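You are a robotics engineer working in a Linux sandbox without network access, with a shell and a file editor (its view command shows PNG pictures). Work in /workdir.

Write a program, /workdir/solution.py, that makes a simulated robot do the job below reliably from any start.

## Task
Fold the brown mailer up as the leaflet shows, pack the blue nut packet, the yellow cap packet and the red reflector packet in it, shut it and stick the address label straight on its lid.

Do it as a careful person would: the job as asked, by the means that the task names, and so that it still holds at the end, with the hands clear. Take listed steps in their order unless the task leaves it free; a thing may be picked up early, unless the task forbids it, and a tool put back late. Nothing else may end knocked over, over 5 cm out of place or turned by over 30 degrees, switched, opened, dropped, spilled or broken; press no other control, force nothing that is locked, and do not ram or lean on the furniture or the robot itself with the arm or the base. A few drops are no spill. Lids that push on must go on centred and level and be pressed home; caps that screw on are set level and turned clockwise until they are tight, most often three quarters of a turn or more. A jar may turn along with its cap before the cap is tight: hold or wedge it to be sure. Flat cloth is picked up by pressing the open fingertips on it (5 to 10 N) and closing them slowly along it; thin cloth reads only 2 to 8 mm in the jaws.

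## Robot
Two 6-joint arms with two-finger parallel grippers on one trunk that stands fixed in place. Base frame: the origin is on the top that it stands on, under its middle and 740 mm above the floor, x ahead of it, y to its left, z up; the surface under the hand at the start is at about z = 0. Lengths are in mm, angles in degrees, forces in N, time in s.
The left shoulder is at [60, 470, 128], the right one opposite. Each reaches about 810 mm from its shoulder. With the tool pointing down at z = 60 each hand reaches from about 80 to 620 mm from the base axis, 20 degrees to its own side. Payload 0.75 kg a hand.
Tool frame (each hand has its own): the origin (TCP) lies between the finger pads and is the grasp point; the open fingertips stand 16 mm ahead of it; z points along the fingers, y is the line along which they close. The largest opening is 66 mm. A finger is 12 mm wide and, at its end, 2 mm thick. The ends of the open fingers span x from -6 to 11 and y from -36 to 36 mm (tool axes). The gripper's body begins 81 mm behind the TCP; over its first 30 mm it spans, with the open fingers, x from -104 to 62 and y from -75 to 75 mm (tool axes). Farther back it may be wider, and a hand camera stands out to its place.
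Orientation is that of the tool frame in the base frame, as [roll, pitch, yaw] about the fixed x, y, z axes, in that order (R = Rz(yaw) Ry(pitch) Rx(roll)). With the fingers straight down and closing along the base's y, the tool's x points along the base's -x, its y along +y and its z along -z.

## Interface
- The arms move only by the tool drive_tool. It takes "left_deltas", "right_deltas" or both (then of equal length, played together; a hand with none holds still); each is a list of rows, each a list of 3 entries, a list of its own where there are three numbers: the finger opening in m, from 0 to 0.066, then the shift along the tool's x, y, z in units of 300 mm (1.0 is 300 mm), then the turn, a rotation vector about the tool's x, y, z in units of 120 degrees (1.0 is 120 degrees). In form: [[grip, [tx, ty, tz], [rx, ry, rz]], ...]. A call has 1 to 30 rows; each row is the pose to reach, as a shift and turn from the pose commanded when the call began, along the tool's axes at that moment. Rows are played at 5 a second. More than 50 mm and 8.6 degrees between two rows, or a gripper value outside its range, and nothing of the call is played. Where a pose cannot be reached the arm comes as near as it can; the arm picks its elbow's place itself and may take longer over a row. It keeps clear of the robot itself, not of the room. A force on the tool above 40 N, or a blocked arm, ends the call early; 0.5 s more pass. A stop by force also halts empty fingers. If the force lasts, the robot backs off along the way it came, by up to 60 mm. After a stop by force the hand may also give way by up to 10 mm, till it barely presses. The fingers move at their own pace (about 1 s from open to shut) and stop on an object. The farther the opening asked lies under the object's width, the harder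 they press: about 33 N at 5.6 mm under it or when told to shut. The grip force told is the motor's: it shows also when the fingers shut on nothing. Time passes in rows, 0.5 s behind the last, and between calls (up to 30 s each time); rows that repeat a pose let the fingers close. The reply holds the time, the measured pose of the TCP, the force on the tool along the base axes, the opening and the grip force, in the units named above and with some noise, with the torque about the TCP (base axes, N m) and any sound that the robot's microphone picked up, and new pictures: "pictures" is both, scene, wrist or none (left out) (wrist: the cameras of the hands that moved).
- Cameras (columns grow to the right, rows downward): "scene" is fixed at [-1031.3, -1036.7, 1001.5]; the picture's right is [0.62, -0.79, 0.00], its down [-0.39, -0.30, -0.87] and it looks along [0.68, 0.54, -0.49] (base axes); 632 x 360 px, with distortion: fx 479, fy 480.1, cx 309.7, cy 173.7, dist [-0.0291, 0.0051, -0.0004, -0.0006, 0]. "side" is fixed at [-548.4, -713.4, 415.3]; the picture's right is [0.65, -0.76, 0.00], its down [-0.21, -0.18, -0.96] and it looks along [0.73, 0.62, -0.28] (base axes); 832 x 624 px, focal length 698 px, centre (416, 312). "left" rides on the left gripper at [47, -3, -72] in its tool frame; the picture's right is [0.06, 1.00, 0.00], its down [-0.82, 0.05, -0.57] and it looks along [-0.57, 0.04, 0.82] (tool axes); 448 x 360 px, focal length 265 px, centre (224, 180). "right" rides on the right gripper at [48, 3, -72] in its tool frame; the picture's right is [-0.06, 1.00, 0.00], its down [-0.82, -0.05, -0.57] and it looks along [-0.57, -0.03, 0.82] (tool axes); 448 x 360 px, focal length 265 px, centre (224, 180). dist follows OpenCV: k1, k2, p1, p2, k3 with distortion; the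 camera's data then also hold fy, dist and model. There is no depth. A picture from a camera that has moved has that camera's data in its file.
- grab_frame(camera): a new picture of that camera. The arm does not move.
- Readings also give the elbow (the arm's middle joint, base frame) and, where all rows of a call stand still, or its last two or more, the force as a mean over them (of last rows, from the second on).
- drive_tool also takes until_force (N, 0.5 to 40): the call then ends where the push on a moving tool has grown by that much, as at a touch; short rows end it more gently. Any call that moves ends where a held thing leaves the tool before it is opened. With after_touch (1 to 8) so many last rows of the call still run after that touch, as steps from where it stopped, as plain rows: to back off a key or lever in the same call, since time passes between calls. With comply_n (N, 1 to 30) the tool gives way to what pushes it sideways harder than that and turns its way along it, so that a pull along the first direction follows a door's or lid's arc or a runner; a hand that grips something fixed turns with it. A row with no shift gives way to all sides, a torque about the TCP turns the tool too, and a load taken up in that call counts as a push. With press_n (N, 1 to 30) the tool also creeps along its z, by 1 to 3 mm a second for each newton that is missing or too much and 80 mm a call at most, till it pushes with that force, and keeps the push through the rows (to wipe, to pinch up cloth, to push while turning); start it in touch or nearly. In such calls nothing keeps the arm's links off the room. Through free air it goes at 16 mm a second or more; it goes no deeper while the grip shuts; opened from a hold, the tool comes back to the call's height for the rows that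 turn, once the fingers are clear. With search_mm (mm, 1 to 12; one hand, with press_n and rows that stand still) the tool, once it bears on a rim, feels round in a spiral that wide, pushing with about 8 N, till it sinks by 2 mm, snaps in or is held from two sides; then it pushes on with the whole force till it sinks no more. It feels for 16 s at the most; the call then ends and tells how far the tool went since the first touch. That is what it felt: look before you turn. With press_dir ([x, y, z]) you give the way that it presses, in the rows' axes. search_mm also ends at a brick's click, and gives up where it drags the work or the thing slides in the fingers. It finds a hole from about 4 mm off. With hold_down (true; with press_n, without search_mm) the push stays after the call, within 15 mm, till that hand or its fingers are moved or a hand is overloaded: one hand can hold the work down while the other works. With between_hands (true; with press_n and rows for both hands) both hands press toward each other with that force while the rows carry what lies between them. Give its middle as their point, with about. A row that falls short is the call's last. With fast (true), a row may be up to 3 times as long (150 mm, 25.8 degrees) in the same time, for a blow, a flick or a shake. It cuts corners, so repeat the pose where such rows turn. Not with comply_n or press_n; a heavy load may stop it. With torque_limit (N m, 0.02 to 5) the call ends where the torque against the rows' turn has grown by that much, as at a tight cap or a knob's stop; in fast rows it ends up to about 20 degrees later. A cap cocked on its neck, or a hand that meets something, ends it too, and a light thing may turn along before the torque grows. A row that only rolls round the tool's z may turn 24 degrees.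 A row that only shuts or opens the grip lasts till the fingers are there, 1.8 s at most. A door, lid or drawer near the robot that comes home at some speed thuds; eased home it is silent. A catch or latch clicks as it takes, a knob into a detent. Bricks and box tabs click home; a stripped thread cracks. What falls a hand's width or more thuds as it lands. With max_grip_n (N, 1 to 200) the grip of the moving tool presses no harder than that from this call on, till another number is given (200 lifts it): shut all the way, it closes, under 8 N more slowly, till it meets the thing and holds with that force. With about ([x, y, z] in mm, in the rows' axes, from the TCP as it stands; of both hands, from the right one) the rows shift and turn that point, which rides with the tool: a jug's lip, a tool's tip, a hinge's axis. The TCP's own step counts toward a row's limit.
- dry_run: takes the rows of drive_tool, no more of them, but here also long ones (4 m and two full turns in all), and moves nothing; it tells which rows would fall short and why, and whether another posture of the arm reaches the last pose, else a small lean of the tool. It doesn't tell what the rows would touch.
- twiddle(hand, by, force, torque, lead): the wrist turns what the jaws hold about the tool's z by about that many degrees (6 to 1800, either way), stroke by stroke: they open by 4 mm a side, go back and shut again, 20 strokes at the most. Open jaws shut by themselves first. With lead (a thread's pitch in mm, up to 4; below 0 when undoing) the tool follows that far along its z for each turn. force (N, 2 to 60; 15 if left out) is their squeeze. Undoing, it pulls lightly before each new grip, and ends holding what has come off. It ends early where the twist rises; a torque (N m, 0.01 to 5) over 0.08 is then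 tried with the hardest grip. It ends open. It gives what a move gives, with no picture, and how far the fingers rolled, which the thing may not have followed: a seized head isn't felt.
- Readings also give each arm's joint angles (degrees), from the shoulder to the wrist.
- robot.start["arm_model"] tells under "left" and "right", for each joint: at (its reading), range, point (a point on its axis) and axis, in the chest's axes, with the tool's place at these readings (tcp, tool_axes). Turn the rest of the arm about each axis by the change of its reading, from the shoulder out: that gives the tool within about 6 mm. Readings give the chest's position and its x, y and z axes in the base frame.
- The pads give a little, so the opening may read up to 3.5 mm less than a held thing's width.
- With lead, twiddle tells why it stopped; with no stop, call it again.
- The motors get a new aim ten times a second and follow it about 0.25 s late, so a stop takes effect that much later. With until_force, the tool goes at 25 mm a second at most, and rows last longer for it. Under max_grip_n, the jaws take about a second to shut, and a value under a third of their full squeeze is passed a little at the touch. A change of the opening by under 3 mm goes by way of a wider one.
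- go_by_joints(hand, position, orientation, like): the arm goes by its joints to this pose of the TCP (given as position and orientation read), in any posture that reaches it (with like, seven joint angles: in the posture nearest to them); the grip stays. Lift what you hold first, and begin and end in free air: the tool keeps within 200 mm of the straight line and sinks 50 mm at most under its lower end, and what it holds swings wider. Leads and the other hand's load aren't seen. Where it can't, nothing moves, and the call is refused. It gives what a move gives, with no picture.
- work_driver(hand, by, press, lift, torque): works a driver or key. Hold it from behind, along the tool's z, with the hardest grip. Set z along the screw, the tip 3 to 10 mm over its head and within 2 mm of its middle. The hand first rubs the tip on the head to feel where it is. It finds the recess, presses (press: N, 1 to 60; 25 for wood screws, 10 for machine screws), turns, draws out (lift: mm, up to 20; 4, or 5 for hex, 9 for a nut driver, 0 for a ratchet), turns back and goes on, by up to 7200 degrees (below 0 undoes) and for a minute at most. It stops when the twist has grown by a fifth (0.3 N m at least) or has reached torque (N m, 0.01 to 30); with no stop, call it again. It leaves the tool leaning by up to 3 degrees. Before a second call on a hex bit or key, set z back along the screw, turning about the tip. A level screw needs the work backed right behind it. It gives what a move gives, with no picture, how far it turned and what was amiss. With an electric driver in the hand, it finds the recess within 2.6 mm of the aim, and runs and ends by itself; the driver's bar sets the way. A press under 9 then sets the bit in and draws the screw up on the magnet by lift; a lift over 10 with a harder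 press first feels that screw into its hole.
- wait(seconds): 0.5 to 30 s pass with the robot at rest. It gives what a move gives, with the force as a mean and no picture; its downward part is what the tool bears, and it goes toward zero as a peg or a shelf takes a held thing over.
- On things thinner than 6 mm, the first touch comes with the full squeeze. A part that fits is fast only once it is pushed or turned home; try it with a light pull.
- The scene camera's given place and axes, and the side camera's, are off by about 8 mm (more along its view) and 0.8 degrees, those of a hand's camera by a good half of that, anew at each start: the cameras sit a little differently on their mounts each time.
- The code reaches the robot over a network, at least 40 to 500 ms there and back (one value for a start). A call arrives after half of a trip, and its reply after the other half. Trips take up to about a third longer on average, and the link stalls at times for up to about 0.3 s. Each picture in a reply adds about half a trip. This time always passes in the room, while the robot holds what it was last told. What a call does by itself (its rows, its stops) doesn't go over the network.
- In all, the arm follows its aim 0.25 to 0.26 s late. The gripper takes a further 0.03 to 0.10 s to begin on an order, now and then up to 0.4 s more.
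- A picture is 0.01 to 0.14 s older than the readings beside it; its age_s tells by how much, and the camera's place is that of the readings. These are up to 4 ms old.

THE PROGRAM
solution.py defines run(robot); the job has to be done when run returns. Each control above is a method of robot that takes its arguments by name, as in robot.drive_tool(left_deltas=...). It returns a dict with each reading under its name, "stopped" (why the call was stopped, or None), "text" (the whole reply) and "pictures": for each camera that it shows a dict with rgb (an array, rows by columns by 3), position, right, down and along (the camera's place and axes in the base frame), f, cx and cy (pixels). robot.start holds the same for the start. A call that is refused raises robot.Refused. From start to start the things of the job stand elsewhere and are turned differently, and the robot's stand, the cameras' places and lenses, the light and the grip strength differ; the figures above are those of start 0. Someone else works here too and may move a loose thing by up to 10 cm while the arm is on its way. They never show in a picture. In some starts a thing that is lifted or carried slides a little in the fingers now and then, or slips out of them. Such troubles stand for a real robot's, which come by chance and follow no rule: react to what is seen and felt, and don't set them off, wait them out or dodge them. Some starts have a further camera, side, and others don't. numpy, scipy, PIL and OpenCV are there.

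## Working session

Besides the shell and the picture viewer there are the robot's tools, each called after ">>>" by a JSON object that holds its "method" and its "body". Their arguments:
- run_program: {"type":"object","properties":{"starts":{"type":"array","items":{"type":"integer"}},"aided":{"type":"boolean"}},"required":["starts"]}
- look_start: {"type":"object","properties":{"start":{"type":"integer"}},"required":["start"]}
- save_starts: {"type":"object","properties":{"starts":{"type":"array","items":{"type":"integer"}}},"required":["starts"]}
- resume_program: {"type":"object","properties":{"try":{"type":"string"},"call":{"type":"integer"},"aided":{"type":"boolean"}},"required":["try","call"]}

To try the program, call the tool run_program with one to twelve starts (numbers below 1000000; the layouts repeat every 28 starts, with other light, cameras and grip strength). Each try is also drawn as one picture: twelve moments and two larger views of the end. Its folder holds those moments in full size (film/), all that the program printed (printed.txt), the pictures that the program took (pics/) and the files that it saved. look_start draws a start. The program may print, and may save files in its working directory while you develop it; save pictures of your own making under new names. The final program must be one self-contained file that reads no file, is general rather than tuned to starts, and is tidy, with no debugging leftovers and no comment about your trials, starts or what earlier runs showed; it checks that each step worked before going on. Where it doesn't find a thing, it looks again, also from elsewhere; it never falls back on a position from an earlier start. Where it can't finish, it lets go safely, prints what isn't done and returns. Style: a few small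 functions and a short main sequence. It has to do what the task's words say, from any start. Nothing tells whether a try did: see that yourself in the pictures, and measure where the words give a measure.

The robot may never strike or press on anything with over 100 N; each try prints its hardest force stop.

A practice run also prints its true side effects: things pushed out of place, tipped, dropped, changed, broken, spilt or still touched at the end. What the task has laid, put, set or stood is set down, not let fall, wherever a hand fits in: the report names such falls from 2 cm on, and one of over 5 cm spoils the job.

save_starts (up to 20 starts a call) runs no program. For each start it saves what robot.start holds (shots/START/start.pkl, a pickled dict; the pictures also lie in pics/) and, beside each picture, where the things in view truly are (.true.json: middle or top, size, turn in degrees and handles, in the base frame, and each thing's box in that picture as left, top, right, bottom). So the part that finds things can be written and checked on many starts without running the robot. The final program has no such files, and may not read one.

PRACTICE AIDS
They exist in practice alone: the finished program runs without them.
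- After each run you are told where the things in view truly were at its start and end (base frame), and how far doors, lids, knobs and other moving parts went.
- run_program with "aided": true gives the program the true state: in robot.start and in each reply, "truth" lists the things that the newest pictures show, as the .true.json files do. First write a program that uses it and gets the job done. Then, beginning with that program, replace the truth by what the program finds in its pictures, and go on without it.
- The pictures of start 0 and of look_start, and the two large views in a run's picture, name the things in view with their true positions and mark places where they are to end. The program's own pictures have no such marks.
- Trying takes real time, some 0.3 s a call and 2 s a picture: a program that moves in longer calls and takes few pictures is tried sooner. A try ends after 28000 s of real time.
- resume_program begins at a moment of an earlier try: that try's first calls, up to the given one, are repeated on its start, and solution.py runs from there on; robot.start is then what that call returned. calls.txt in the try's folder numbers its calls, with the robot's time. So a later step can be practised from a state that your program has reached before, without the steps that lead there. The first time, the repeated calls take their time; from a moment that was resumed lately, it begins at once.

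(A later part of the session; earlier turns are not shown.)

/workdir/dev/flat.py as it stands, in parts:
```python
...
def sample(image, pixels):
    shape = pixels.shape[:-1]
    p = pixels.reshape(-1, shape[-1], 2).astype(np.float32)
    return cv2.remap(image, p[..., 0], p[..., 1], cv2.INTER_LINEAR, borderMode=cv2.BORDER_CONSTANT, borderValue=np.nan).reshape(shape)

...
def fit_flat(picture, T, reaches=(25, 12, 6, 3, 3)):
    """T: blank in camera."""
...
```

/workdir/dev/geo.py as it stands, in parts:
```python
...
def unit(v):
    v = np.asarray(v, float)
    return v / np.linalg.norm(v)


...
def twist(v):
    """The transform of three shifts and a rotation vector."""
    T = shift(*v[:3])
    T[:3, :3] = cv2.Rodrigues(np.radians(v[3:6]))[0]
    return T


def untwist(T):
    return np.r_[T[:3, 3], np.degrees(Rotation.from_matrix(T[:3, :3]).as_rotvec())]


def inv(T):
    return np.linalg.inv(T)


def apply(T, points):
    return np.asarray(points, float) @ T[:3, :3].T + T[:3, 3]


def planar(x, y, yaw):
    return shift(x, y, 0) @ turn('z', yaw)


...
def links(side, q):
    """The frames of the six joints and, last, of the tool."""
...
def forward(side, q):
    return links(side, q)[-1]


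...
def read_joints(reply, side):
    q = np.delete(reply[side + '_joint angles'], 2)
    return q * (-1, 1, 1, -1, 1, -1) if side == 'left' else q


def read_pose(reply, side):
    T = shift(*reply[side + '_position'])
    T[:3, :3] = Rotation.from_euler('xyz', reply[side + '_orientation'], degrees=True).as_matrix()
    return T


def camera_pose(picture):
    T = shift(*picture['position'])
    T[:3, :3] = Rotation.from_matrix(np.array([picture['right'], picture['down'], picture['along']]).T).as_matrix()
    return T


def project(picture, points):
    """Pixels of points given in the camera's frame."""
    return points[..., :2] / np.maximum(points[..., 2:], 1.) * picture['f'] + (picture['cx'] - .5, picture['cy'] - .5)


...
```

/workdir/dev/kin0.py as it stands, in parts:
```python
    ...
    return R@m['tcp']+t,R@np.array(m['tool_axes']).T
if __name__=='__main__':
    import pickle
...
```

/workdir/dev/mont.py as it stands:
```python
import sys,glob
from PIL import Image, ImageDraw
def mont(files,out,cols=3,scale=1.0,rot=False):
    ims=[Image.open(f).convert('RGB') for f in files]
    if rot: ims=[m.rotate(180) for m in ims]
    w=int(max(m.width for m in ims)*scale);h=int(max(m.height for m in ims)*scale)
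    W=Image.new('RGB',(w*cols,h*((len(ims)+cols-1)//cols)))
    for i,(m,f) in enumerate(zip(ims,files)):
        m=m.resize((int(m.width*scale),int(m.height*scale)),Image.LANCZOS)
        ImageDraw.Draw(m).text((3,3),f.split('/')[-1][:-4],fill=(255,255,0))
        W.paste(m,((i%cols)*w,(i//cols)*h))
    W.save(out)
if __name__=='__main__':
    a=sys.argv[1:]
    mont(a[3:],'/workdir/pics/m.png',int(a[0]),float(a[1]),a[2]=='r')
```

>>> {"method": "run_program", "body": {"starts": [0,1,2], "aided": true}}

```text
start 0: the program ran to its end; ended at 223 s after 117 calls; force stops 0; side effects: none; picture: runs/004_start0/film.png
truly, at the start (base frame, mm): brown mailer middle [102.0, 191.0, 2.0], turned -83.0 degrees; blue nut packet middle [17.0, -185.0, 20.0], turned 3.0 degrees; brown mailer inside top [106.0, 192.0, 3.0], turned -83.0 degrees; yellow cap packet middle [28.0, -265.0, 20.0], turned 7.0 degrees; red reflector packet middle [120.0, -217.0, 20.0], turned -83.0 degrees; address label middle [217.0, -209.0, 87.0], turned -85.0 degrees; brown mailer right lid wing middle [284.0, 103.0, 2.0], turned to 0.0 degrees (shut 90.0, open 0.0); brown mailer right back ear middle [200.0, 82.0, 2.0], turned to 0.0 degrees (shut 90.0, open 0.0); brown mailer right inner wall middle [124.0, -1.0, 2.0], turned to 0.0 degrees (shut 90.0, open 0.0); label feeder middle [260.0, -206.0, 49.0], turned -85.0 degrees; brown mailer right wall top middle [120.0, 31.0, 2.0], turned to 0.0 degrees (shut 90.0, open 0.0); brown mailer right outer wall middle [116.0, 64.0, 2.0], turned to -0.0 degrees (shut 90.0, open 0.0); brown mailer lid middle [271.0, 211.0, 2.0], turned to -0.0 degrees (shut 90.0, open 0.0); mailer leaflet middle [520.0, 153.0, 133.0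], turned -94.0 degrees; brown mailer back wall middle [187.0, 201.0, 2.0], turned to -0.0 degrees (shut 90.0, open 0.0); brown mailer tuck flap middle [351.0, 220.0, 2.0], turned to -0.0 degrees (shut 90.0, open 0.0)
truly, at the end (base frame, mm): brown mailer middle [102.0, 191.0, 2.0], turned -83.0 degrees; blue nut packet middle [17.0, -185.0, 20.0], turned 3.0 degrees; brown mailer inside top [106.0, 192.0, 3.0], turned -83.0 degrees; yellow cap packet middle [28.0, -265.0, 20.0], turned 7.0 degrees; red reflector packet middle [120.0, -217.0, 20.0], turned -83.0 degrees; address label middle [217.0, -209.0, 87.0], turned -85.0 degrees; yellow cloth middle [376.0, 582.0, 18.0], its own corners [[260.0, 544.0, 1.0], [351.0, 577.0, 1.0], [494.0, 677.0, 1.0], [386.0, 536.0, 55.0]], 21% lying open; brown mailer left lid wing middle [259.0, 319.0, 2.0], turned to 0.0 degrees (shut 90.0, open 0.0); label feeder middle [260.0, -206.0, 49.0], turned -85.0 degrees; brown mailer left back ear middle [172.0, 320.0, 2.0], turned to 0.0 degrees (shut 90.0, open 0.0); brown mailer left inner wall middle [79.0, 383.0, 2.0], turned to 0.0 degrees (shut 90.0, open 0.0); brown mailer left wall top middle [83.0, 351.0, 2.0], turned to 0.0 degrees (shut 90.0, open 0.0); brown mailer tuck flap middle [351.0, 220.0, 2.0], turned to -0.0 degrees (shut 90.0, open 0.0); brown mailer lid middle [271.0, 211.0, 2.0], turned to -0.0 degrees (shut 90.0, open 0.0); brown mailer left outer wall middle [87.0, 318.0, 2.0], turned to -0.0 degrees (shut 90.0, open 0.0); spares board middle [150.0, -215.0, 6.0], turned -85.0 degrees
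truly, parts that move: brown mailer right lid wing turns from 90 (shut) to 0 (open) degrees: 0 at the start, 0 to 0 on the way, 0 at the end; brown mailer right back ear turns from 90 (shut) to 0 (open) degrees: 0 at the start, 0 to 0 on the way, 0 at the end; brown mailer right inner wall turns from 90 (shut) to 0 (open) degrees: 0 at the start, 0 to 0 on the way, 0 at the end; brown mailer right wall top turns from 90 (shut) to 0 (open) degrees: 0 at the start, 0 to 0 on the way, 0 at the end; brown mailer right outer wall turns from 90 (shut) to 0 (open) degrees: -0 at the start, -0 to -0 on the way, -0 at the end; brown mailer lid turns from 90 (shut) to 0 (open) degrees: -0 at the start, -0 to -0 on the way, -0 at the end; brown mailer back wall turns from 90 (shut) to 0 (open) degrees: -0 at the start, -0 to -0 on the way, -0 at the end; brown mailer tuck flap turns from 90 (shut) to 0 (open) degrees: -0 at the start, -0 to -0 on the way, -0 at the end
[ 0.   0.3 -0.1 -0.4  0.2  0.4] [ 0.1  0.2  0.1 -0.5  0.2  0.5]
[ 0.3 -0.8  1.1 -0.5  0.2  0.6] [ 0.2 -0.7  0.9 -0.4  0.1  0.6]
[ 0.3  0.4 -0.1 -0.2 -0.   0.2] [ 0.3  0.3  0.1 -0.2 -0.1  0.2]
[ 0.5  0.4  0.2 -1.3  0.3  0.2] [ 0.5  0.5 -0.  -1.3  0.3  0.2]
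[ 0.2  0.7 -0.4 -1.3  0.4  0.6] [ 0.2  0.9 -0.7 -1.2  0.5  0.6]
[-0.1  2.1 -0.6 -0.5  0.1  0.2] [-0.1  2.  -0.4 -0.5  0.1  0.2]

start 1: the program ran to its end; ended at 226 s after 116 calls; force stops 0; side effects: none; picture: runs/004_start1/film.png
truly, at the start (base frame, mm): brown mailer middle [115.0, 213.0, 2.0], turned -82.0 degrees; blue nut packet middle [14.0, -118.0, 20.0], turned -3.0 degrees; brown mailer inside top [119.0, 214.0, 3.0], turned -82.0 degrees; yellow cap packet middle [17.0, -198.0, 20.0], turned 1.0 degrees; red reflector packet middle [113.0, -160.0, 20.0], turned -89.0 degrees; address label middle [211.0, -163.0, 87.0], turned -91.0 degrees; mailer leaflet middle [502.0, 171.0, 133.0], turned -89.0 degrees; label feeder middle [254.0, -164.0, 49.0], turned -91.0 degrees; brown mailer tuck flap middle [363.0, 249.0, 2.0], turned to -0.0 degrees (shut 90.0, open 0.0); brown mailer right lid wing middle [300.0, 130.0, 2.0], turned to 0.0 degrees (shut 90.0, open 0.0); brown mailer lid middle [283.0, 238.0, 2.0], turned to -0.0 degrees (shut 90.0, open 0.0); brown mailer back wall middle [200.0, 226.0, 2.0], turned to -0.0 degrees (shut 90.0, open 0.0); brown mailer right back ear middle [216.0, 107.0, 2.0], turned to 0.0 degrees (shut 90.0, open 0.0); brown mailer left lid wing middle [268.0, 345.0, 2.0], turned to 0.0 degrees (shut 90.0, open 0.0); spares board middle [143.0, -161.0, 6.0], turned -91.0 degrees; brown mailer right inner wall middle [142.0, 22.0, 2.0], turned to 0.0 degrees (shut 90.0, open 0.0)
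truly, at the end (base frame, mm): brown mailer middle [115.0, 213.0, 2.0], turned -82.0 degrees; blue nut packet middle [14.0, -118.0, 20.0], turned -3.0 degrees; brown mailer inside top [119.0, 214.0, 3.0], turned -82.0 degrees; yellow cap packet middle [17.0, -198.0, 20.0], turned 1.0 degrees; red reflector packet middle [113.0, -160.0, 20.0], turned -89.0 degrees; address label middle [211.0, -163.0, 87.0], turned -91.0 degrees; yellow cloth middle [376.0, 582.0, 18.0], its own corners [[260.0, 544.0, 1.0], [351.0, 577.0, 1.0], [494.0, 677.0, 1.0], [386.0, 536.0, 55.0]], 21% lying open; brown mailer left lid wing middle [268.0, 345.0, 2.0], turned to 0.0 degrees (shut 90.0, open 0.0); brown mailer left back ear middle [181.0, 344.0, 2.0], turned to 0.0 degrees (shut 90.0, open 0.0); brown mailer left inner wall middle [87.0, 404.0, 2.0], turned to 0.0 degrees (shut 90.0, open 0.0); label feeder middle [254.0, -164.0, 49.0], turned -91.0 degrees; brown mailer left wall top middle [91.0, 372.0, 2.0], turned to 0.0 degrees (shut 90.0, open 0.0); brown mailer tuck flap middle [363.0, 249.0, 2.0], turned to -0.0 degrees (shut 90.0, open 0.0); brown mailer lid middle [283.0, 238.0, 2.0], turned to -0.0 degrees (shut 90.0, open 0.0); brown mailer left outer wall middle [96.0, 340.0, 2.0], turned to -0.0 degrees (shut 90.0, open 0.0); brown mailer back wall middle [200.0, 226.0, 2.0], turned to -0.0 degrees (shut 90.0, open 0.0)
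truly, parts that move: brown mailer tuck flap turns from 90 (shut) to 0 (open) degrees: -0 at the start, -0 to -0 on the way, -0 at the end; brown mailer right lid wing turns from 90 (shut) to 0 (open) degrees: 0 at the start, 0 to 0 on the way, 0 at the end; brown mailer lid turns from 90 (shut) to 0 (open) degrees: -0 at the start, -0 to -0 on the way, -0 at the end; brown mailer back wall turns from 90 (shut) to 0 (open) degrees: -0 at the start, -0 to -0 on the way, -0 at the end; brown mailer right back ear turns from 90 (shut) to 0 (open) degrees: 0 at the start, 0 to 0 on the way, 0 at the end; brown mailer left lid wing turns from 90 (shut) to 0 (open) degrees: 0 at the start, 0 to 0 on the way, 0 at the end; brown mailer right inner wall turns from 90 (shut) to 0 (open) degrees: 0 at the start, 0 to 0 on the way, 0 at the end; brown mailer left back ear turns from 90 (shut) to 0 (open) degrees: 0 at the start, 0 to 0 on the way, 0 at the end
[-0.   0.4 -0.3  0.4  0.1  0.3] [-0.   0.4 -0.2  0.3  0.1  0.3]
[-0.1 -0.8  1.  -0.1 -0.5  0.1] [-0.1 -0.6  0.6  0.1 -0.2  0.1]
[-0.1 -0.2  0.3  0.2 -0.4  0.1] [-0.1 -0.1  0.2  0.3 -0.4  0.1]
[-0.  -0.6  1.1 -0.8  0.2 -0.5] [-0.  -0.5  0.9 -0.8  0.2 -0.5]
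[ 0.   0.4 -0.7 -0.5  0.6  0.2] [ 0.   0.5 -0.9 -0.5  0.7  0.2]
[ 0.1  1.4 -0.5 -0.2  0.   0.5] [ 0.1  1.3 -0.4 -0.5  0.   0.4]

start 2: the program ran to its end; ended at 190 s after 115 calls; force stops 0; side effects: none; picture: runs/004_start2/film.png
truly, at the start (base frame, mm): brown mailer middle [106.0, 217.0, 2.0], turned -89.0 degrees; blue nut packet middle [33.0, -126.0, 20.0], turned -6.0 degrees; brown mailer inside top [110.0, 217.0, 3.0], turned -89.0 degrees; yellow cap packet middle [33.0, -206.0, 20.0], turned -2.0 degrees; red reflector packet middle [130.0, -173.0, 20.0], turned -92.0 degrees; address label middle [228.0, -180.0, 87.0], turned -94.0 degrees; label feeder middle [271.0, -183.0, 49.0], turned -94.0 degrees; mailer leaflet middle [489.0, 218.0, 133.0], turned -84.0 degrees; brown mailer right lid wing middle [279.0, 112.0, 2.0], turned to 0.0 degrees (shut 90.0, open 0.0); brown mailer tuck flap middle [357.0, 222.0, 2.0], turned to -0.0 degrees (shut 90.0, open 0.0); brown mailer lid middle [276.0, 220.0, 2.0], turned to -0.0 degrees (shut 90.0, open 0.0); brown mailer right back ear middle [192.0, 99.0, 2.0], turned to 0.0 degrees (shut 90.0, open 0.0); spares board middle [160.0, -175.0, 6.0], turned -94.0 degrees; brown mailer back wall middle [192.0, 219.0, 2.0], turned to -0.0 degrees (shut 90.0, open 0.0); brown mailer right outer wall middle [108.0, 89.0, 2.0], turned to -0.0 degrees (shut 90.0, open 0.0); brown mailer right wall top middle [108.0, 57.0, 2.0], turned to 0.0 degrees (shut 90.0, open 0.0)
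truly, at the end (base frame, mm): brown mailer middle [106.0, 217.0, 2.0], turned -89.0 degrees; blue nut packet middle [33.0, -126.0, 20.0], turned -6.0 degrees; brown mailer inside top [110.0, 217.0, 3.0], turned -89.0 degrees; yellow cap packet middle [33.0, -206.0, 20.0], turned -2.0 degrees; red reflector packet middle [130.0, -173.0, 20.0], turned -92.0 degrees; address label middle [228.0, -180.0, 87.0], turned -94.0 degrees; yellow cloth middle [376.0, 582.0, 18.0], its own corners [[260.0, 544.0, 1.0], [351.0, 577.0, 1.0], [494.0, 677.0, 1.0], [386.0, 536.0, 55.0]], 21% lying open; brown mailer left lid wing middle [275.0, 329.0, 2.0], turned to 0.0 degrees (shut 90.0, open 0.0); brown mailer left back ear middle [188.0, 339.0, 2.0], turned to 0.0 degrees (shut 90.0, open 0.0); label feeder middle [271.0, -183.0, 49.0], turned -94.0 degrees; brown mailer left inner wall middle [102.0, 411.0, 2.0], turned to 0.0 degrees (shut 90.0, open 0.0); brown mailer left wall top middle [103.0, 378.0, 2.0], turned to 0.0 degrees (shut 90.0, open 0.0); mailer leaflet middle [489.0, 218.0, 133.0], turned -84.0 degrees; brown mailer left outer wall middle [103.0, 345.0, 2.0], turned to -0.0 degrees (shut 90.0, open 0.0); brown mailer lid middle [276.0, 220.0, 2.0], turned to -0.0 degrees (shut 90.0, open 0.0); brown mailer tuck flap middle [357.0, 222.0, 2.0], turned to -0.0 degrees (shut 90.0, open 0.0)
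truly, parts that move: brown mailer right lid wing turns from 90 (shut) to 0 (open) degrees: 0 at the start, 0 to 0 on the way, 0 at the end; brown mailer tuck flap turns from 90 (shut) to 0 (open) degrees: -0 at the start, -0 to -0 on the way, -0 at the end; brown mailer lid turns from 90 (shut) to 0 (open) degrees: -0 at the start, -0 to -0 on the way, -0 at the end; brown mailer right back ear turns from 90 (shut) to 0 (open) degrees: 0 at the start, 0 to 0 on the way, 0 at the end; brown mailer back wall turns from 90 (shut) to 0 (open) degrees: -0 at the start, -0 to -0 on the way, -0 at the end; brown mailer right outer wall turns from 90 (shut) to 0 (open) degrees: -0 at the start, -0 to -0 on the way, -0 at the end; brown mailer right wall top turns from 90 (shut) to 0 (open) degrees: 0 at the start, 0 to 0 on the way, 0 at the end; brown mailer left lid wing turns from 90 (shut) to 0 (open) degrees: 0 at the start, 0 to 0 on the way, 0 at the end
[-0.  -0.1 -0.8  0.3  0.   0.2] [-0.  -0.  -0.8  0.3  0.1 -0. ]
[-0.2  1.  -0.4  0.3  0.1 -0.2] [-0.2  0.9 -0.3  0.3  0.  -0.1]
[-0.1  0.6 -0.4  0.3  0.2  0.4] [-0.   0.5 -0.  -0.1  0.1  0.5]
[ 0.2  0.6 -1.2 -0.6  1.1  0.3] [ 0.2  0.7 -1.5 -0.6  1.2  0.4]
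[ 0.1  0.5 -1.3 -0.6  1.   0.4] [ 0.1  0.5 -1.2 -0.6  0.9  0.3]
[-0.   1.5 -0.3  0.1  0.1  0.2] [-0.   1.3 -0.  -0.  -0.   0.2]
```

```bash
cd /workdir
cat > dev/t.py <<'E'
import sys,pickle
exec(open('dev/geo.py').read()+open('dev/box.py').read()+open('dev/flat.py').read())
np.set_printoptions(precision=1,suppress=True,linewidth=150)
data={}
for s in (0,1,2):
    L=pickle.load(open(f'runs/004_start{s}/log.pkl','rb'))
    m=[t for t in L[0]['truth'] if t['name']=='brown mailer'][0]
    B=planar(m['centre'][0],m['centre'][1],m['yaw']+90)
    for k,r in enumerate(L[1:]):
        for h,pic in r.get('pictures',{}).items():
            C=camera_pose(pic)
            o=fit_flat(pic,inv(C)@B)
            if o is None: print(s,h,'none'); continue
            T,i=o
            Ct=B@inv(T)
            data.setdefault((s,h),[]).append(dict(q=read_joints(r,h),tool=read_pose(r,h),C=C,T=T,B=B,k=k+1,qp=read_joints(L[k-1],h),gap=r[h+'_finger_gap'],**i))
            if s==0: print(h,i['n'],len(i['res']),round(i['rms'],2),Ct[:3,3]-C[:3,3],untwist(Ct@inv(C))[3:],np.sqrt(np.diag(i['cov']))[3:].round(2)*10,read_joints(r,h))
pickle.dump(data,open('cal.pkl','wb'))
E
python3 dev/t.py
```

```text
left 204 217 0.27 [-2.9 -5.3 -1.2] [-1.5 -0.4  0.7] [2.2 3.9 1. ] [-23.9 -11.9 129.1 -45.   83.6 -10. ]
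left 160 179 0.33 [-2.  -3.  -1.5] [-1.7 -0.1  0.3] [3.3 7.1 1.7] [-37.9   3.5 110.7 -39.3  82.1 -21. ]
left 147 179 0.32 [  2.  -10.5  -0.1] [-0.2  1.5  0. ] [6.4 3.2 1.3] [-55.2  -2.2 118.7 -35.6  81.1  -6.8]
left 141 168 0.34 [ 2.5 -7.2 -4.4] [-0.1  2.5 -0.6] [3.3 7.3 1.2] [-61.5  12.9  90.1 -16.2 102.6  13.9]
left 165 205 0.27 [-2.2 -2.6 -2.5] [-0.3  1.4 -0.1] [2.6 1.8 0.8] [-67.8  10.2  89.9  -4.6 101.8 -11.5]
left 180 229 0.25 [-0.8 -2.3 -3.2] [-0.1  1.6 -0.1] [2.3 1.7 0.8] [-79.   -0.1  96.4  -0.   97.8 -18.5]
left 134 157 0.21 [ 0.3 -2.6 -4.5] [-0.7  1.2 -0. ] [3.3 1.9 1.2] [-70.    8.5  97.1  -7.1  88.1 -36.8]
left 151 172 0.17 [ 1.4  0.6 -2.8] [-0.6  2.1  0.1] [2.8 2.4 0.6] [-79.4   5.  106.7   2.3  96.3 -38.4]
left 157 184 0.16 [ 0.8  0.2 -3. ] [-0.5  1.8 -0.2] [2.7 1.9 0.9] [-76.8 -10.4 120.7  11.9  79.8 -31.7]
left 161 186 0.24 [-2.6  0.2 -4.4] [-1.7  0.5 -0. ] [3.9 3.3 0.9] [-58.7  10.9  90.4 -22.3  95.3 -43.2]
left 158 188 0.27 [ 0.7 -1.1 -1.6] [-1.5  1.  -0. ] [4.6 3.8 1.1] [-50.6  10.8  93.6 -24.1  89.8 -40.3]
left 162 194 0.3 [ 0.  -8.  -1.9] [-0.2  0.9  0.3] [2.  3.  0.9] [-63.2  -1.4 105.1 -27.6  84.6 -52.9]
left 172 189 0.26 [ 4.8 -2.3 -3. ] [-1.3  2.4 -0.1] [3.3 2.  0.7] [-61.9  17.8  87.5 -30.4 105.  -41.9]
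left 164 200 0.34 [ 0.  -4.6 -2.5] [-0.5  1.4 -0. ] [1.9 2.2 0.6] [-57.8  17.3  82.3 -19.8 105.  -30.3]
left 140 157 0.3 [ 4.8 -5.9 -5.3] [-0.7  2.6 -0.3] [5.2 5.3 2.1] [-55.2  20.4  82.2 -29.4 109.6 -27.8]
left 137 171 0.44 [-2.1  0.2 -3. ] [-2.2 -0.1  1.1] [3.4 4.6 2. ] [-40.4 -11.9 128.4 -49.1  81.9 -51.2]
left 197 229 0.34 [ 4.  -5.9 -1.8] [-0.5  0.2  0.4] [2.1 2.8 1.1] [-51.1 -25.6 136.5 -50.8  48.7 -77.5]
left 171 194 0.31 [ 5.9 -0.2 -9.1] [-1.5  1.4  0.4] [2.1 4.8 1.5] [ -46.1    2.1  112.5  -53.    66.9 -111. ]
left 154 193 0.35 [ 6.4 -0.6 -5.2] [-1.1  1.9  0.3] [2.5 2.  1.1] [-57.2  21.1  84.1 -40.   90.2 -89.8]
left 221 260 0.2 [ 3.5  3.7 -1.3] [-1.3  1.3 -0.2] [1.8 2.  0.8] [ -70.2    0.4   97.4   -9.9   85.  -120.5]
left 238 306 0.32 [ 3.3  2.5 -3.2] [-1.   0.7 -0.3] [1.6 1.3 0.6] [ -67.4    0.1   96.2  -13.8   68.6 -138.7]
left 174 204 0.2 [ 3.1  4.2 -1.5] [-1.6  0.5 -0.1] [2.4 1.6 0.6] [ -60.   -16.4  126.6  -15.    48.3 -118. ]
left 323 396 0.26 [ 3.9  2.4 -0.8] [-1.5  1.4 -0.3] [1.  1.2 0.7] [ -63.6   35.    45.2  -29.9  114.8 -104.9]
left 192 211 0.27 [-6.2 -2.8 -1.1] [-0.8  0.6 -0.2] [2.1 3.5 0.7] [-40.7   4.8  96.1 -12.4  95.8  58.1]
left 109 111 0.11 [-6.6 -1.  -0.4] [-1.   0.4 -0.3] [3.  5.9 1.7] [-40.6   4.8  96.1 -12.4  95.8  58.2]
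left 166 176 0.27 [-5.4 -2.3 -1.1] [-0.8  0.6 -0.3] [1.6 3.1 0.9] [-40.6   4.7  96.1 -12.4  95.8  58.2]
right 291 323 0.18 [0.6 3.8 1.1] [ 0.6 -0.9  2.3] [0.8 0.8 0.8] [66.3 33.  57.5 20.9 90.2 15.8]
right 271 304 0.18 [0.7 3.9 0.7] [ 0.6 -1.   2.3] [0.9 0.9 0.7] [62.5 37.5 51.2 25.5 91.  15.3]
right 287 347 0.2 [0.9 4.6 0.9] [ 0.5 -0.5  2.4] [0.7 0.7 0.5] [68.2 28.8 66.6 15.9 92.   7. ]
right 235 276 0.25 [ 1.   3.4 -0.2] [ 0.7 -0.7  2.7] [0.9 0.9 0.7] [ 63.6  24.6  76.8  29.   84.8 -10.3]
right 318 348 0.23 [-1.4  3.9  1.1] [-0.  -0.5  2.3] [1.  1.  0.7] [ 63.7  31.5  56.7  10.6  95.8 -20.3]
right 276 321 0.27 [-2.5  3.3  2.6] [-0.5 -0.6  2.4] [1.1 0.8 0.7] [ 70.8  30.8  61.2   3.3  86.2 -38.4]
right 272 302 0.26 [-1.9  3.7  2.1] [-0.4 -0.4  2.4] [1.4 0.9 0.8] [ 62.8  31.9  57.1  13.4  97.  -44. ]
right 256 294 0.27 [ 2.1  2.5 -2.1] [ 1.1 -1.4  1.9] [1.  1.6 0.7] [61.2 34.7 54.6 34.2 96.5 44.6]
right 170 208 0.23 [ 2.5 -0.6 -1.8] [ 1.5 -1.5  2.5] [1.6 1.1 1.1] [78.3 42.  45.  19.4 91.1 59.5]
right 117 154 0.25 [ 0.7 -2.3 -2.9] [ 2.1 -1.8  2.5] [1.9 1.8 0.8] [71.8 43.4 44.9 24.8 95.8 61.9]
right 183 202 0.19 [2.6 2.6 1.8] [ 0.9 -1.3  2. ] [3.1 2.7 2. ] [78.3 37.7 44.2 13.  93.3 65.2]
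right 131 155 0.24 [2.3 3.2 1.8] [ 0.6 -1.6  1.7] [2.5 3.2 1.4] [76.7 51.5 26.3 11.9 99.5 84. ]
right 141 182 0.25 [-0.3 -2.8 -3.1] [ 1.4 -2.9  2. ] [2.  2.1 0.6] [ 70.4  39.8  47.8  26.   82.8 101.4]
right 179 213 0.32 [-0.7 -3.  -2.6] [ 1.3 -3.   1.7] [2.1 1.9 0.8] [ 66.9  40.5  42.   35.   86.6 112.7]
right 182 221 0.27 [-0.5 -1.2 -1.5] [ 0.5 -3.   1.7] [1.7 1.  0.6] [ 71.4  46.   41.4  29.2  70.  118.9]
right 136 153 0.27 [ 4.4 -6.9 -6.3] [ 1.  -1.8  1.3] [1.9 6.  1.9] [ 70.2  37.8  58.   33.2  59.5 137.3]
right 169 209 0.37 [-2.8 -4.5 -2.1] [ 0.4 -3.4  1.9] [2.3 1.2 0.9] [ 67.   35.3  55.   29.3  64.8 141.9]
right 150 173 0.21 [ 0.4 -1.5  1.4] [ 0.2 -2.9  1.8] [2.6 2.8 0.7] [ 76.5  41.7  38.4   8.4  79.2 132.3]
right 99 118 0.17 [-1.  -0.1 -1.9] [ 0.3 -2.8  2.1] [3.  3.2 1.5] [ 67.7  33.7  70.2  38.6  57.7 106.4]
right 222 260 0.23 [ 0.4 -1.3 -3.6] [ 0.7 -2.7  1.9] [1.8 0.9 0.7] [61.  23.2 75.2 44.5 63.4 91.4]
right 151 197 0.37 [ 0.2 -0.9 -2.9] [ 1.2 -2.8  2.3] [1.5 1.3 0.7] [68.8 28.9 71.9 30.8 63.8 83.6]
right 143 176 0.26 [ 1.6  0.4 -0.4] [ 0.9 -2.2  2.2] [1.2 3.3 0.8] [68.9 34.2 62.5 28.2 67.2 77.4]
right 251 291 0.23 [ 2.   0.2 -2.8] [ 1.1 -2.2  2. ] [0.8 1.2 0.7] [62.7 16.3 89.9 52.7 64.6 61.6]
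right 130 150 0.23 [-1.4 -2.   0.4] [-0.1 -3.1  2. ] [2.4 2.6 0.8] [ 75.4  29.9  71.   15.4  43.3 143.4]
right 79 81 0.15 [-1.1 -4.2 -1.4] [ 0.4 -3.2  2.2] [5.1 4.3 2.4] [ 75.4  30.   70.9  15.4  43.2 143.7]
right 128 150 0.27 [-3.7 -6.3 -2.3] [ 0.7 -3.5  2. ] [2.3 1.8 0.8] [ 75.4  30.   70.9  15.5  43.2 143.7]
```

```bash
cd /workdir; cat > dev/t.py <<'E'
import sys,pickle
exec(open('dev/geo.py').read())
out=[]
for s in (0,1):
    L=pickle.load(open(f'runs/004_start{s}/log.pkl','rb'))
    P=[(r,r['pictures']['left']) for r in L[1:] if 'left' in r.get('pictures',{})][-3:]
    row=[]
    for r,p in P:
        print(r['left_finger_gap'])
        im=(255*(p['rgb']/255.)**.6).astype('u1')
        row.append(cv2.resize(im,None,fx=1.4,fy=1.4,interpolation=cv2.INTER_CUBIC))
    out.append(np.hstack(row))
cv2.imwrite('pics/m.png',np.vstack(out)[...,::-1])
E
python3 dev/t.py
```

```text
66.0
0.0
33.1
66.0
0.0
33.0
```

View /workdir/pics/m.png

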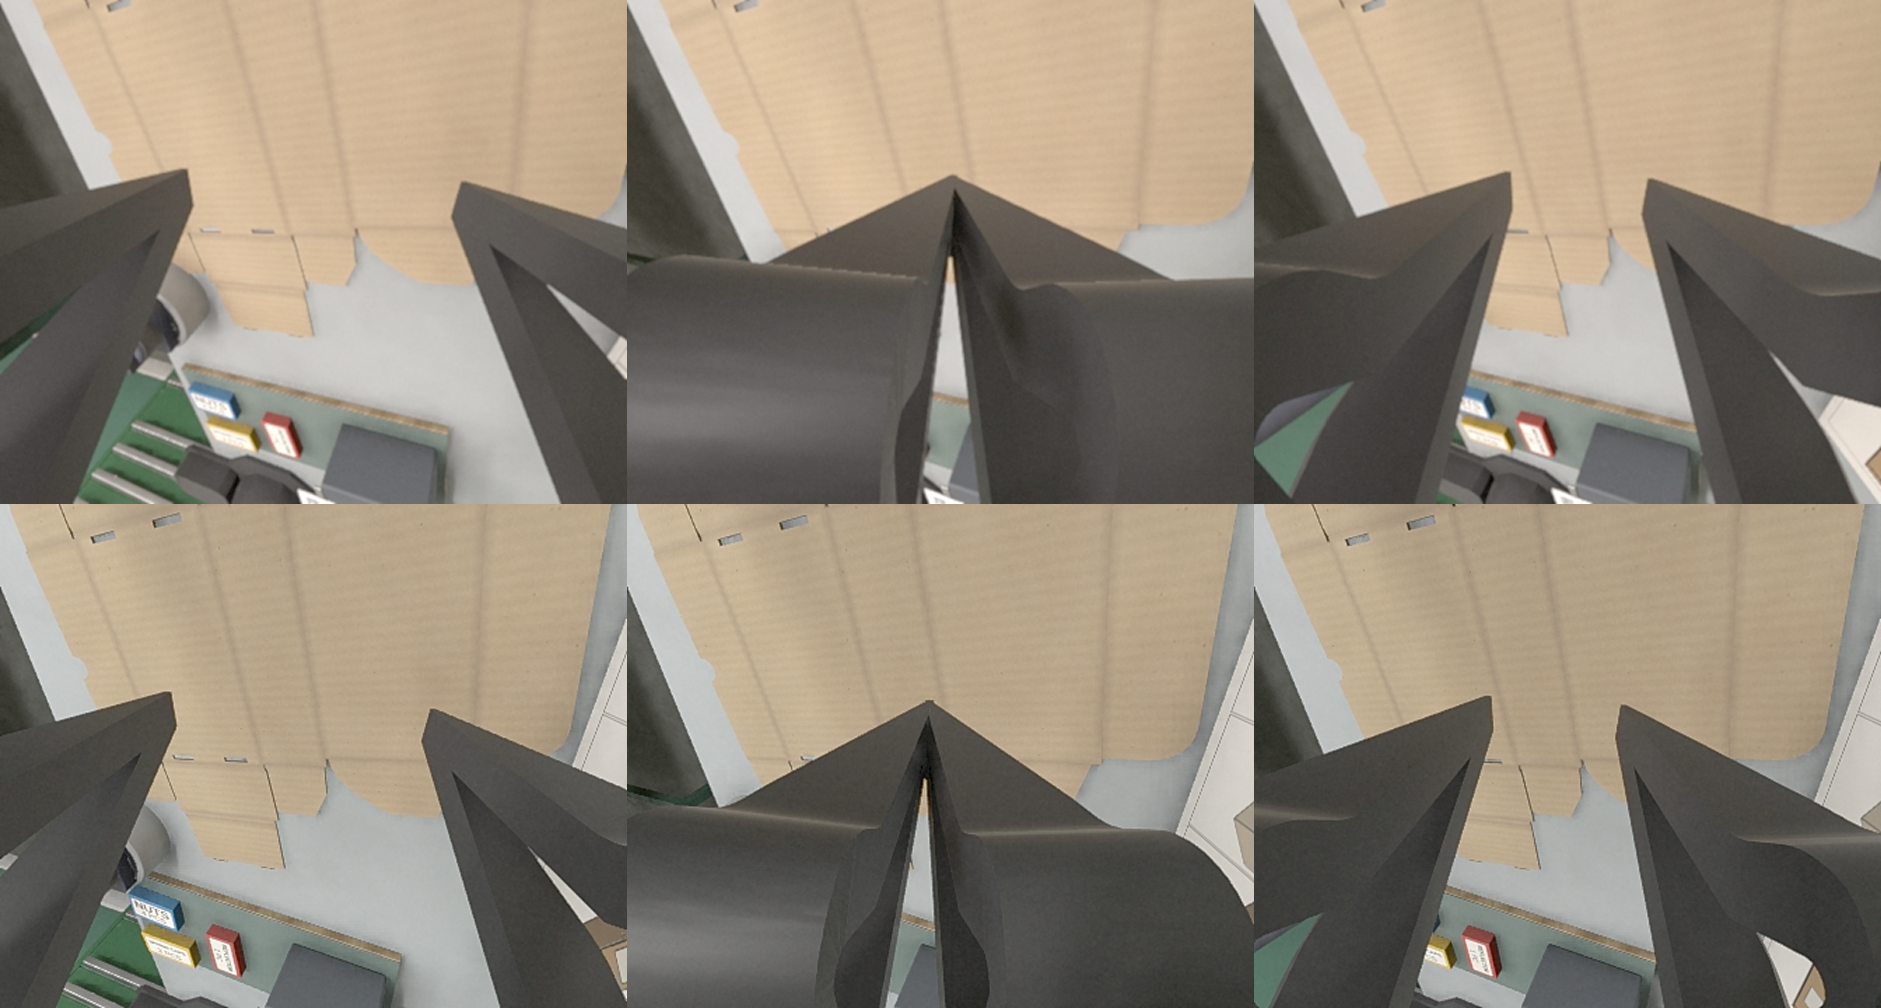

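```bash
cd /workdir; cat > dev/fing.py <<'E'
import sys,pickle
exec(open('dev/geo.py').read()+open('dev/box.py').read()+open('dev/flat.py').read())
np.set_printoptions(precision=2,suppress=True,linewidth=150)
pic=dict(f=264.7,cx=224,cy=180)
def finger_pts(g,P,ts=np.linspace(0,1,12)):
    # returns list of (point,direction) for both fingers
    ax,ay,az,bx,by,bz,cy,d1x,d1y,d2x,d2y=P
    out=[];dirs=[]
    for s in (1,-1):
        A=np.array([ax,ay+g/2,az]);B=np.array([bx,by+g/2,bz]);Cc=np.array([ax,cy+g/2,az])
        for p0,d,lo,hi in ((A,B-A,.25,.75),(Cc,np.array([d1x,d1y,-1]),3,35),(B,np.array([d2x,d2y,-1]),4,50)):
            for t in ts: out.append((p0+d*(lo+(hi-lo)*t))*(1,s,1)); dirs.append(d*(1,s,1))
    return np.array(out),np.array(dirs)
L=pickle.load(open('runs/004_start0/log.pkl','rb'))
MOUNT={h:inv(read_pose(L[0],h))@camera_pose(L[0]['pictures'][h]) for h in ('left','right')}
picks={66:[(462,182),(452,217),(555,503),(627,234),(186,169),(192,205),(75,503),(0,213)],33:[(396,179),(388,214),(453,503),(627,260),(255,172),(257,208),(178,503),(0,236)]}
def f(x):
    M=inv(MOUNT['left']@twist(x[:6]));P=x[6:];r=list(x[:3]/4)+list(x[3:6]/.5)
    ax,ay,az,bx,by,bz,cy,d1x,d1y,d2x,d2y=P
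    r+=[(az-16)/.1,(bz-16)/.5,cy-1,ay,by,(d1x-.35)/.1,(d2x+.35)/.1]
    for g,pp in picks.items():
        pp=(np.array(pp)+.5)/1.4-.5
        for s,q in ((1,pp[:4]),(-1,pp[4:])):
            pr=lambda p:project(pic,apply(M,np.array(p)*(1,s,1)))
            A=np.array([ax,ay+g/2,az]);B=np.array([bx,by+g/2,bz]);Cc=np.array([ax,cy+g/2,az])
            r+=list(pr(A)-q[0])+list(pr(B)-q[1])
            for p0,d,t in ((B,[d2x,d2y,-1],q[2]),(Cc,[d1x,d1y,-1],q[3])):
                a,b=pr(p0),pr(p0+np.array(d)*20);n=unit(b-a);r.append(n[0]*(t-a)[1]-n[1]*(t-a)[0])
    return r
s=least_squares(f,np.r_[np.zeros(6),8,0,16,-4,0,16,1,.35,.3,-.35,.05]);print(s.x,np.abs(s.fun).max())
P0=s.x[6:]
def measure(p,M,g,P,reach):
    pts,d=finger_pts(g,P)
    u=project(p,apply(M,pts));n=project(p,apply(M,pts+d*.1))-u;n=np.c_[-n[:,1],n[:,0]];n/=np.linalg.norm(n,axis=1)[:,None]
    c=project(p,apply(M,np.array([[0,s*(g/2+4),0] for s in (1,-1)]).repeat(36,0)))
    n*=np.sign(((u-c)*n).sum(1))[:,None]
    lum=p['rgb'].astype('f4').mean(2)
    ds=np.arange(-reach-2,reach+2.1,.25);l=sample(lum,u[:,None]+n[:,None]*ds[:,None])
    gq=np.nan_to_num(l[:,8:]-l[:,:-8]); gq=np.where(l[:,:-8]<np.percentile(lum,80)*.5,gq,0)
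    k=gq.argmax(1);ok=(gq.max(1)>25)&(k>4)&(k<gq.shape[1]-5)
    off=np.zeros(len(k))
    for i in np.flatnonzero(ok):
        w=np.maximum(gq[i,k[i]-4:k[i]+5]-.5*gq[i,k[i]],0);off[i]=(w*ds[4:-4][k[i]-4:k[i]+5]).sum()/w.sum()
    return ok,u+n*off[:,None],n
obs={}
for st in (0,1,2):
    L=pickle.load(open(f'runs/004_start{st}/log.pkl','rb'))
    for h in ('left','right'):
        ps=[(r[h+'_finger_gap'],r['pictures'][h]) for r in L[1:] if h in r.get('pictures',{})]
        ps=ps[:-2:4]+[ps[-1]]*3
        v=np.zeros(6)
        for reach in (25,12,5,3):
            M=inv(MOUNT[h]@twist(v));ms=[(g,*measure(p,M,g,P0,reach)) for g,p in ps]
            def ff(v):
                M=inv(MOUNT[h]@twist(v))
                return np.concatenate([((project(pic,apply(M,finger_pts(g,P0)[0]))-t)*n).sum(1)[ok] for g,ok,t,n in ms]+[v[:3]/4,v[3:]/.5])
            s=least_squares(ff,v,loss='cauchy',f_scale=reach/4);v=s.x
        print(st,h,v,len(s.fun),np.median(np.abs(s.fun)).round(2)); obs[st,h]=(v,ms)
pickle.dump((obs,P0,MOUNT),open('fing.pkl','wb'))
E
python3 dev/fing.py
```

```text
[-1.68 -1.99  2.65 -0.05 -0.85  0.35 10.64  0.69 16.    0.98  0.54 15.88  0.46  0.06  1.02 -0.36  0.09] 2.932105156275933
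0 left [-2.04  0.13  2.25  0.98 -0.71  0.73] 563 0.25
0 right [ 3.33  3.77 -3.45  0.13  0.57  0.86] 603 0.37
1 left [ 2.22 -4.36 -3.18  1.09  0.45 -0.41] 550 0.2
1 right [ 2.74 -0.21 -5.03  1.1   0.27 -0.02] 576 0.19
2 left [-4.06 -3.28 -5.5   0.9  -0.06 -0.25] 557 0.23
2 right [-0.83  0.03  4.91  0.64 -0.09  0.16] 558 0.33
```

```bash
cd /workdir; cat > dev/bundle.py <<'E'
import sys,pickle,scipy.sparse as sp
src=open('dev/fing.py').read()
exec(src[:src.index("L=pickle")])
obs,P0,MOUNT=pickle.load(open('fing.pkl','rb')); data=pickle.load(open('cal.pkl','rb'))
AX=[2,1,1,2,1,2]
def torque(h,q):
    F=links(h,q)
    ms=[(.8,1,apply(F[1],(20,0,200))),(.32,2,apply(F[2],(0,0,100))),(.41,3,apply(F[3],(0,0,250))),(.12,4,apply(F[4],(0,0,45))),(.9,5,apply(F[5],(-20,0,100)))]
    return np.array([sum(np.cross(c-F[j][:3,3],(0,0,-9.81*m))@F[j][:3,AX[j]] for m,k,c in ms if k>=j)/1000 for j in range(6)])
keys=sorted(data)
for k in keys:
    for d in data[k]: d['tau']=torque(k[1],d['q']); d['dir']=np.sign(d['q']-d['qp'])*(np.abs(d['q']-d['qp'])>.5)
if __name__=='__main__':
  # free fit per picture of the tool pose, with the mount from the fingers + kinematic model
  def model(x,i,d,h,mode):
    G=x[:18];o=x[29+i*15:29+i*15+15]
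    q=d['q']+o[:6]+G[:6]*d['tau']+G[6:12]*np.tanh(d['tau']/.1)+G[12:18]*d['dir']
    B=d['B']@planar(*x[29+(i//2*2)*15+12:29+(i//2*2)*15+15])
    return inv(forward(h,q)@MOUNT[h]@twist(o[6:12]))@B
  def f(x,split=False):
    R=[];P=x[18:29]
    for i,k in enumerate(keys):
        r=[];h=k[1];o=x[29+i*15:29+i*15+15]
        for d in data[k][:-2]:
            T=model(x,i,d,h,0); e=((project(pic,apply(T,d['P'][::3]))-d['target'][::3])*d['nrm'][::3]).sum(1)
            r.append(e[np.abs(d['res'][::3])<1.2])
        M=inv(MOUNT[h]@twist(o[6:12]))
        r+=[2*((project(pic,apply(M,finger_pts(g,P)[0]))-t)*n).sum(1)[ok] for g,ok,t,n in obs[k][1]]
        r+=[o[:6]/3,o[6:9]/4,o[9:12]/.5,o[12:]/.1]
        R.append(np.concatenate(r))
    R.append(np.r_[x[:18]*.5,(P[2]-16)*5])
    return R if split else np.concatenate(R)
  x=np.r_[np.zeros(18),P0,np.concatenate([np.r_[np.zeros(6),obs[k][0],0,0,0] for k in keys])]
  R=f(x,True);S=sp.lil_matrix((sum(map(len,R)),len(x)));S[:,:29]=1;a=0
  for i,r in enumerate(R[:-1]):
    S[a:a+len(r),29+i*15:44+i*15]=1;j=29+(i//2*2)*15;S[a:a+len(r),j+12:j+15]=1;a+=len(r)
  from scipy.optimize._numdiff import approx_derivative,group_columns
  gr=group_columns(S)
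  for it in range(7):
    r=f(x);J=approx_derivative(f,x,method='2-point',abs_step=1e-4,sparsity=(S,gr),f0=r).toarray();w=1/np.sqrt(1+(r/2)**2)
    x=x-np.linalg.lstsq(J*w[:,None],r*w,rcond=None)[0]
  print('median',np.median(np.abs(f(x))));print('flex',x[:6],'\nslack',x[6:12],'\ndir',x[12:18],'\nfinger',x[18:29])
  for i,k in enumerate(keys):
    o=x[29+i*15:44+i*15];print(k,o[:6],o[6:12],o[12:])
    E=[]
    for d in data[k][:-2]:
        M=inv(MOUNT[k[1]]@twist(o[6:12]));A=inv(model(x,i,d,k[1],0))@M;Bm=inv(d['T'])@M
        E.append(np.r_[Bm[:3,3]-A[:3,3],untwist(Bm@inv(A))[3:]])
    print('   rms',np.std(E,0),np.mean(E,0))
  pickle.dump(x,open('bundle.pkl','wb'))
E
time python3 dev/bundle.py
```

```text
median 0.3573283422822426
flex [ 0.   -0.    0.1  -0.16 -0.12 -0.24] 
slack [-0.    0.07 -0.38  0.04  0.    0.01] 
dir [-0.01 -0.02 -0.02 -0.   -0.   -0.01] 
finger [ 8.21  0.03 16.4  -1.47 -0.07 16.3   2.04  0.29  0.09 -0.36  0.1 ]
(0, 'left') [ 0.35 -0.49  0.23 -1.12 -0.09  0.21] [-2.35  0.21  5.56  0.33 -0.59  0.65] [-0.   -0.33 -0.26]
   rms [1.89 2.08 1.7  0.48 0.54 0.26] [ 0.47 -1.1  -0.51  0.24  0.2   0.01]
(0, 'right') [ 0.65  0.1  -0.52 -1.65  0.35 -1.88] [ 3.5   4.38 -0.12 -0.05  0.51  0.87] [-0.  0. -0.]
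   rms [0.97 1.18 1.21 0.29 0.34 0.17] [ 0.09 -0.93 -0.83  0.3   0.04 -0.02]
(1, 'left') [-0.79  0.54 -0.18  2.57  0.98 -2.65] [ 2.29 -4.76  0.29 -0.12  0.29 -0.42] [-2.53  1.87 -0.  ]
   rms [1.23 1.71 1.39 0.36 0.42 0.19] [-1.49 -1.06  0.21  0.25 -0.29  0.04]
(1, 'right') [-0.28 -0.32  0.37  0.24  0.77  2.51] [ 2.69 -0.52 -1.57  0.16  0.35  0.01] [0. 0. 0.]
   rms [1.29 0.92 1.74 0.21 0.43 0.12] [-0.2  -0.72 -0.72  0.19  0.   -0.04]
(2, 'left') [-0.13  0.09 -0.44  0.74 -0.01 -0.33] [-4.02 -3.66 -2.03 -0.23 -0.14 -0.23] [3.97 1.75 0.1 ]
   rms [0.87 1.78 1.35 0.48 0.3  0.12] [ 0.5  -0.31  0.06  0.08  0.16 -0.07]
(2, 'right') [-0.25  0.24 -0.33  0.7  -0.75 -2.76] [-0.66  0.23  8.19  0.1  -0.12  0.2 ] [0. 0. 0.]
   rms [0.55 0.78 0.88 0.18 0.14 0.06] [-0.26 -0.42 -0.23  0.1  -0.03 -0.01]
real	0m25.907s
user	0m26.757s
sys	0m0.225s
```

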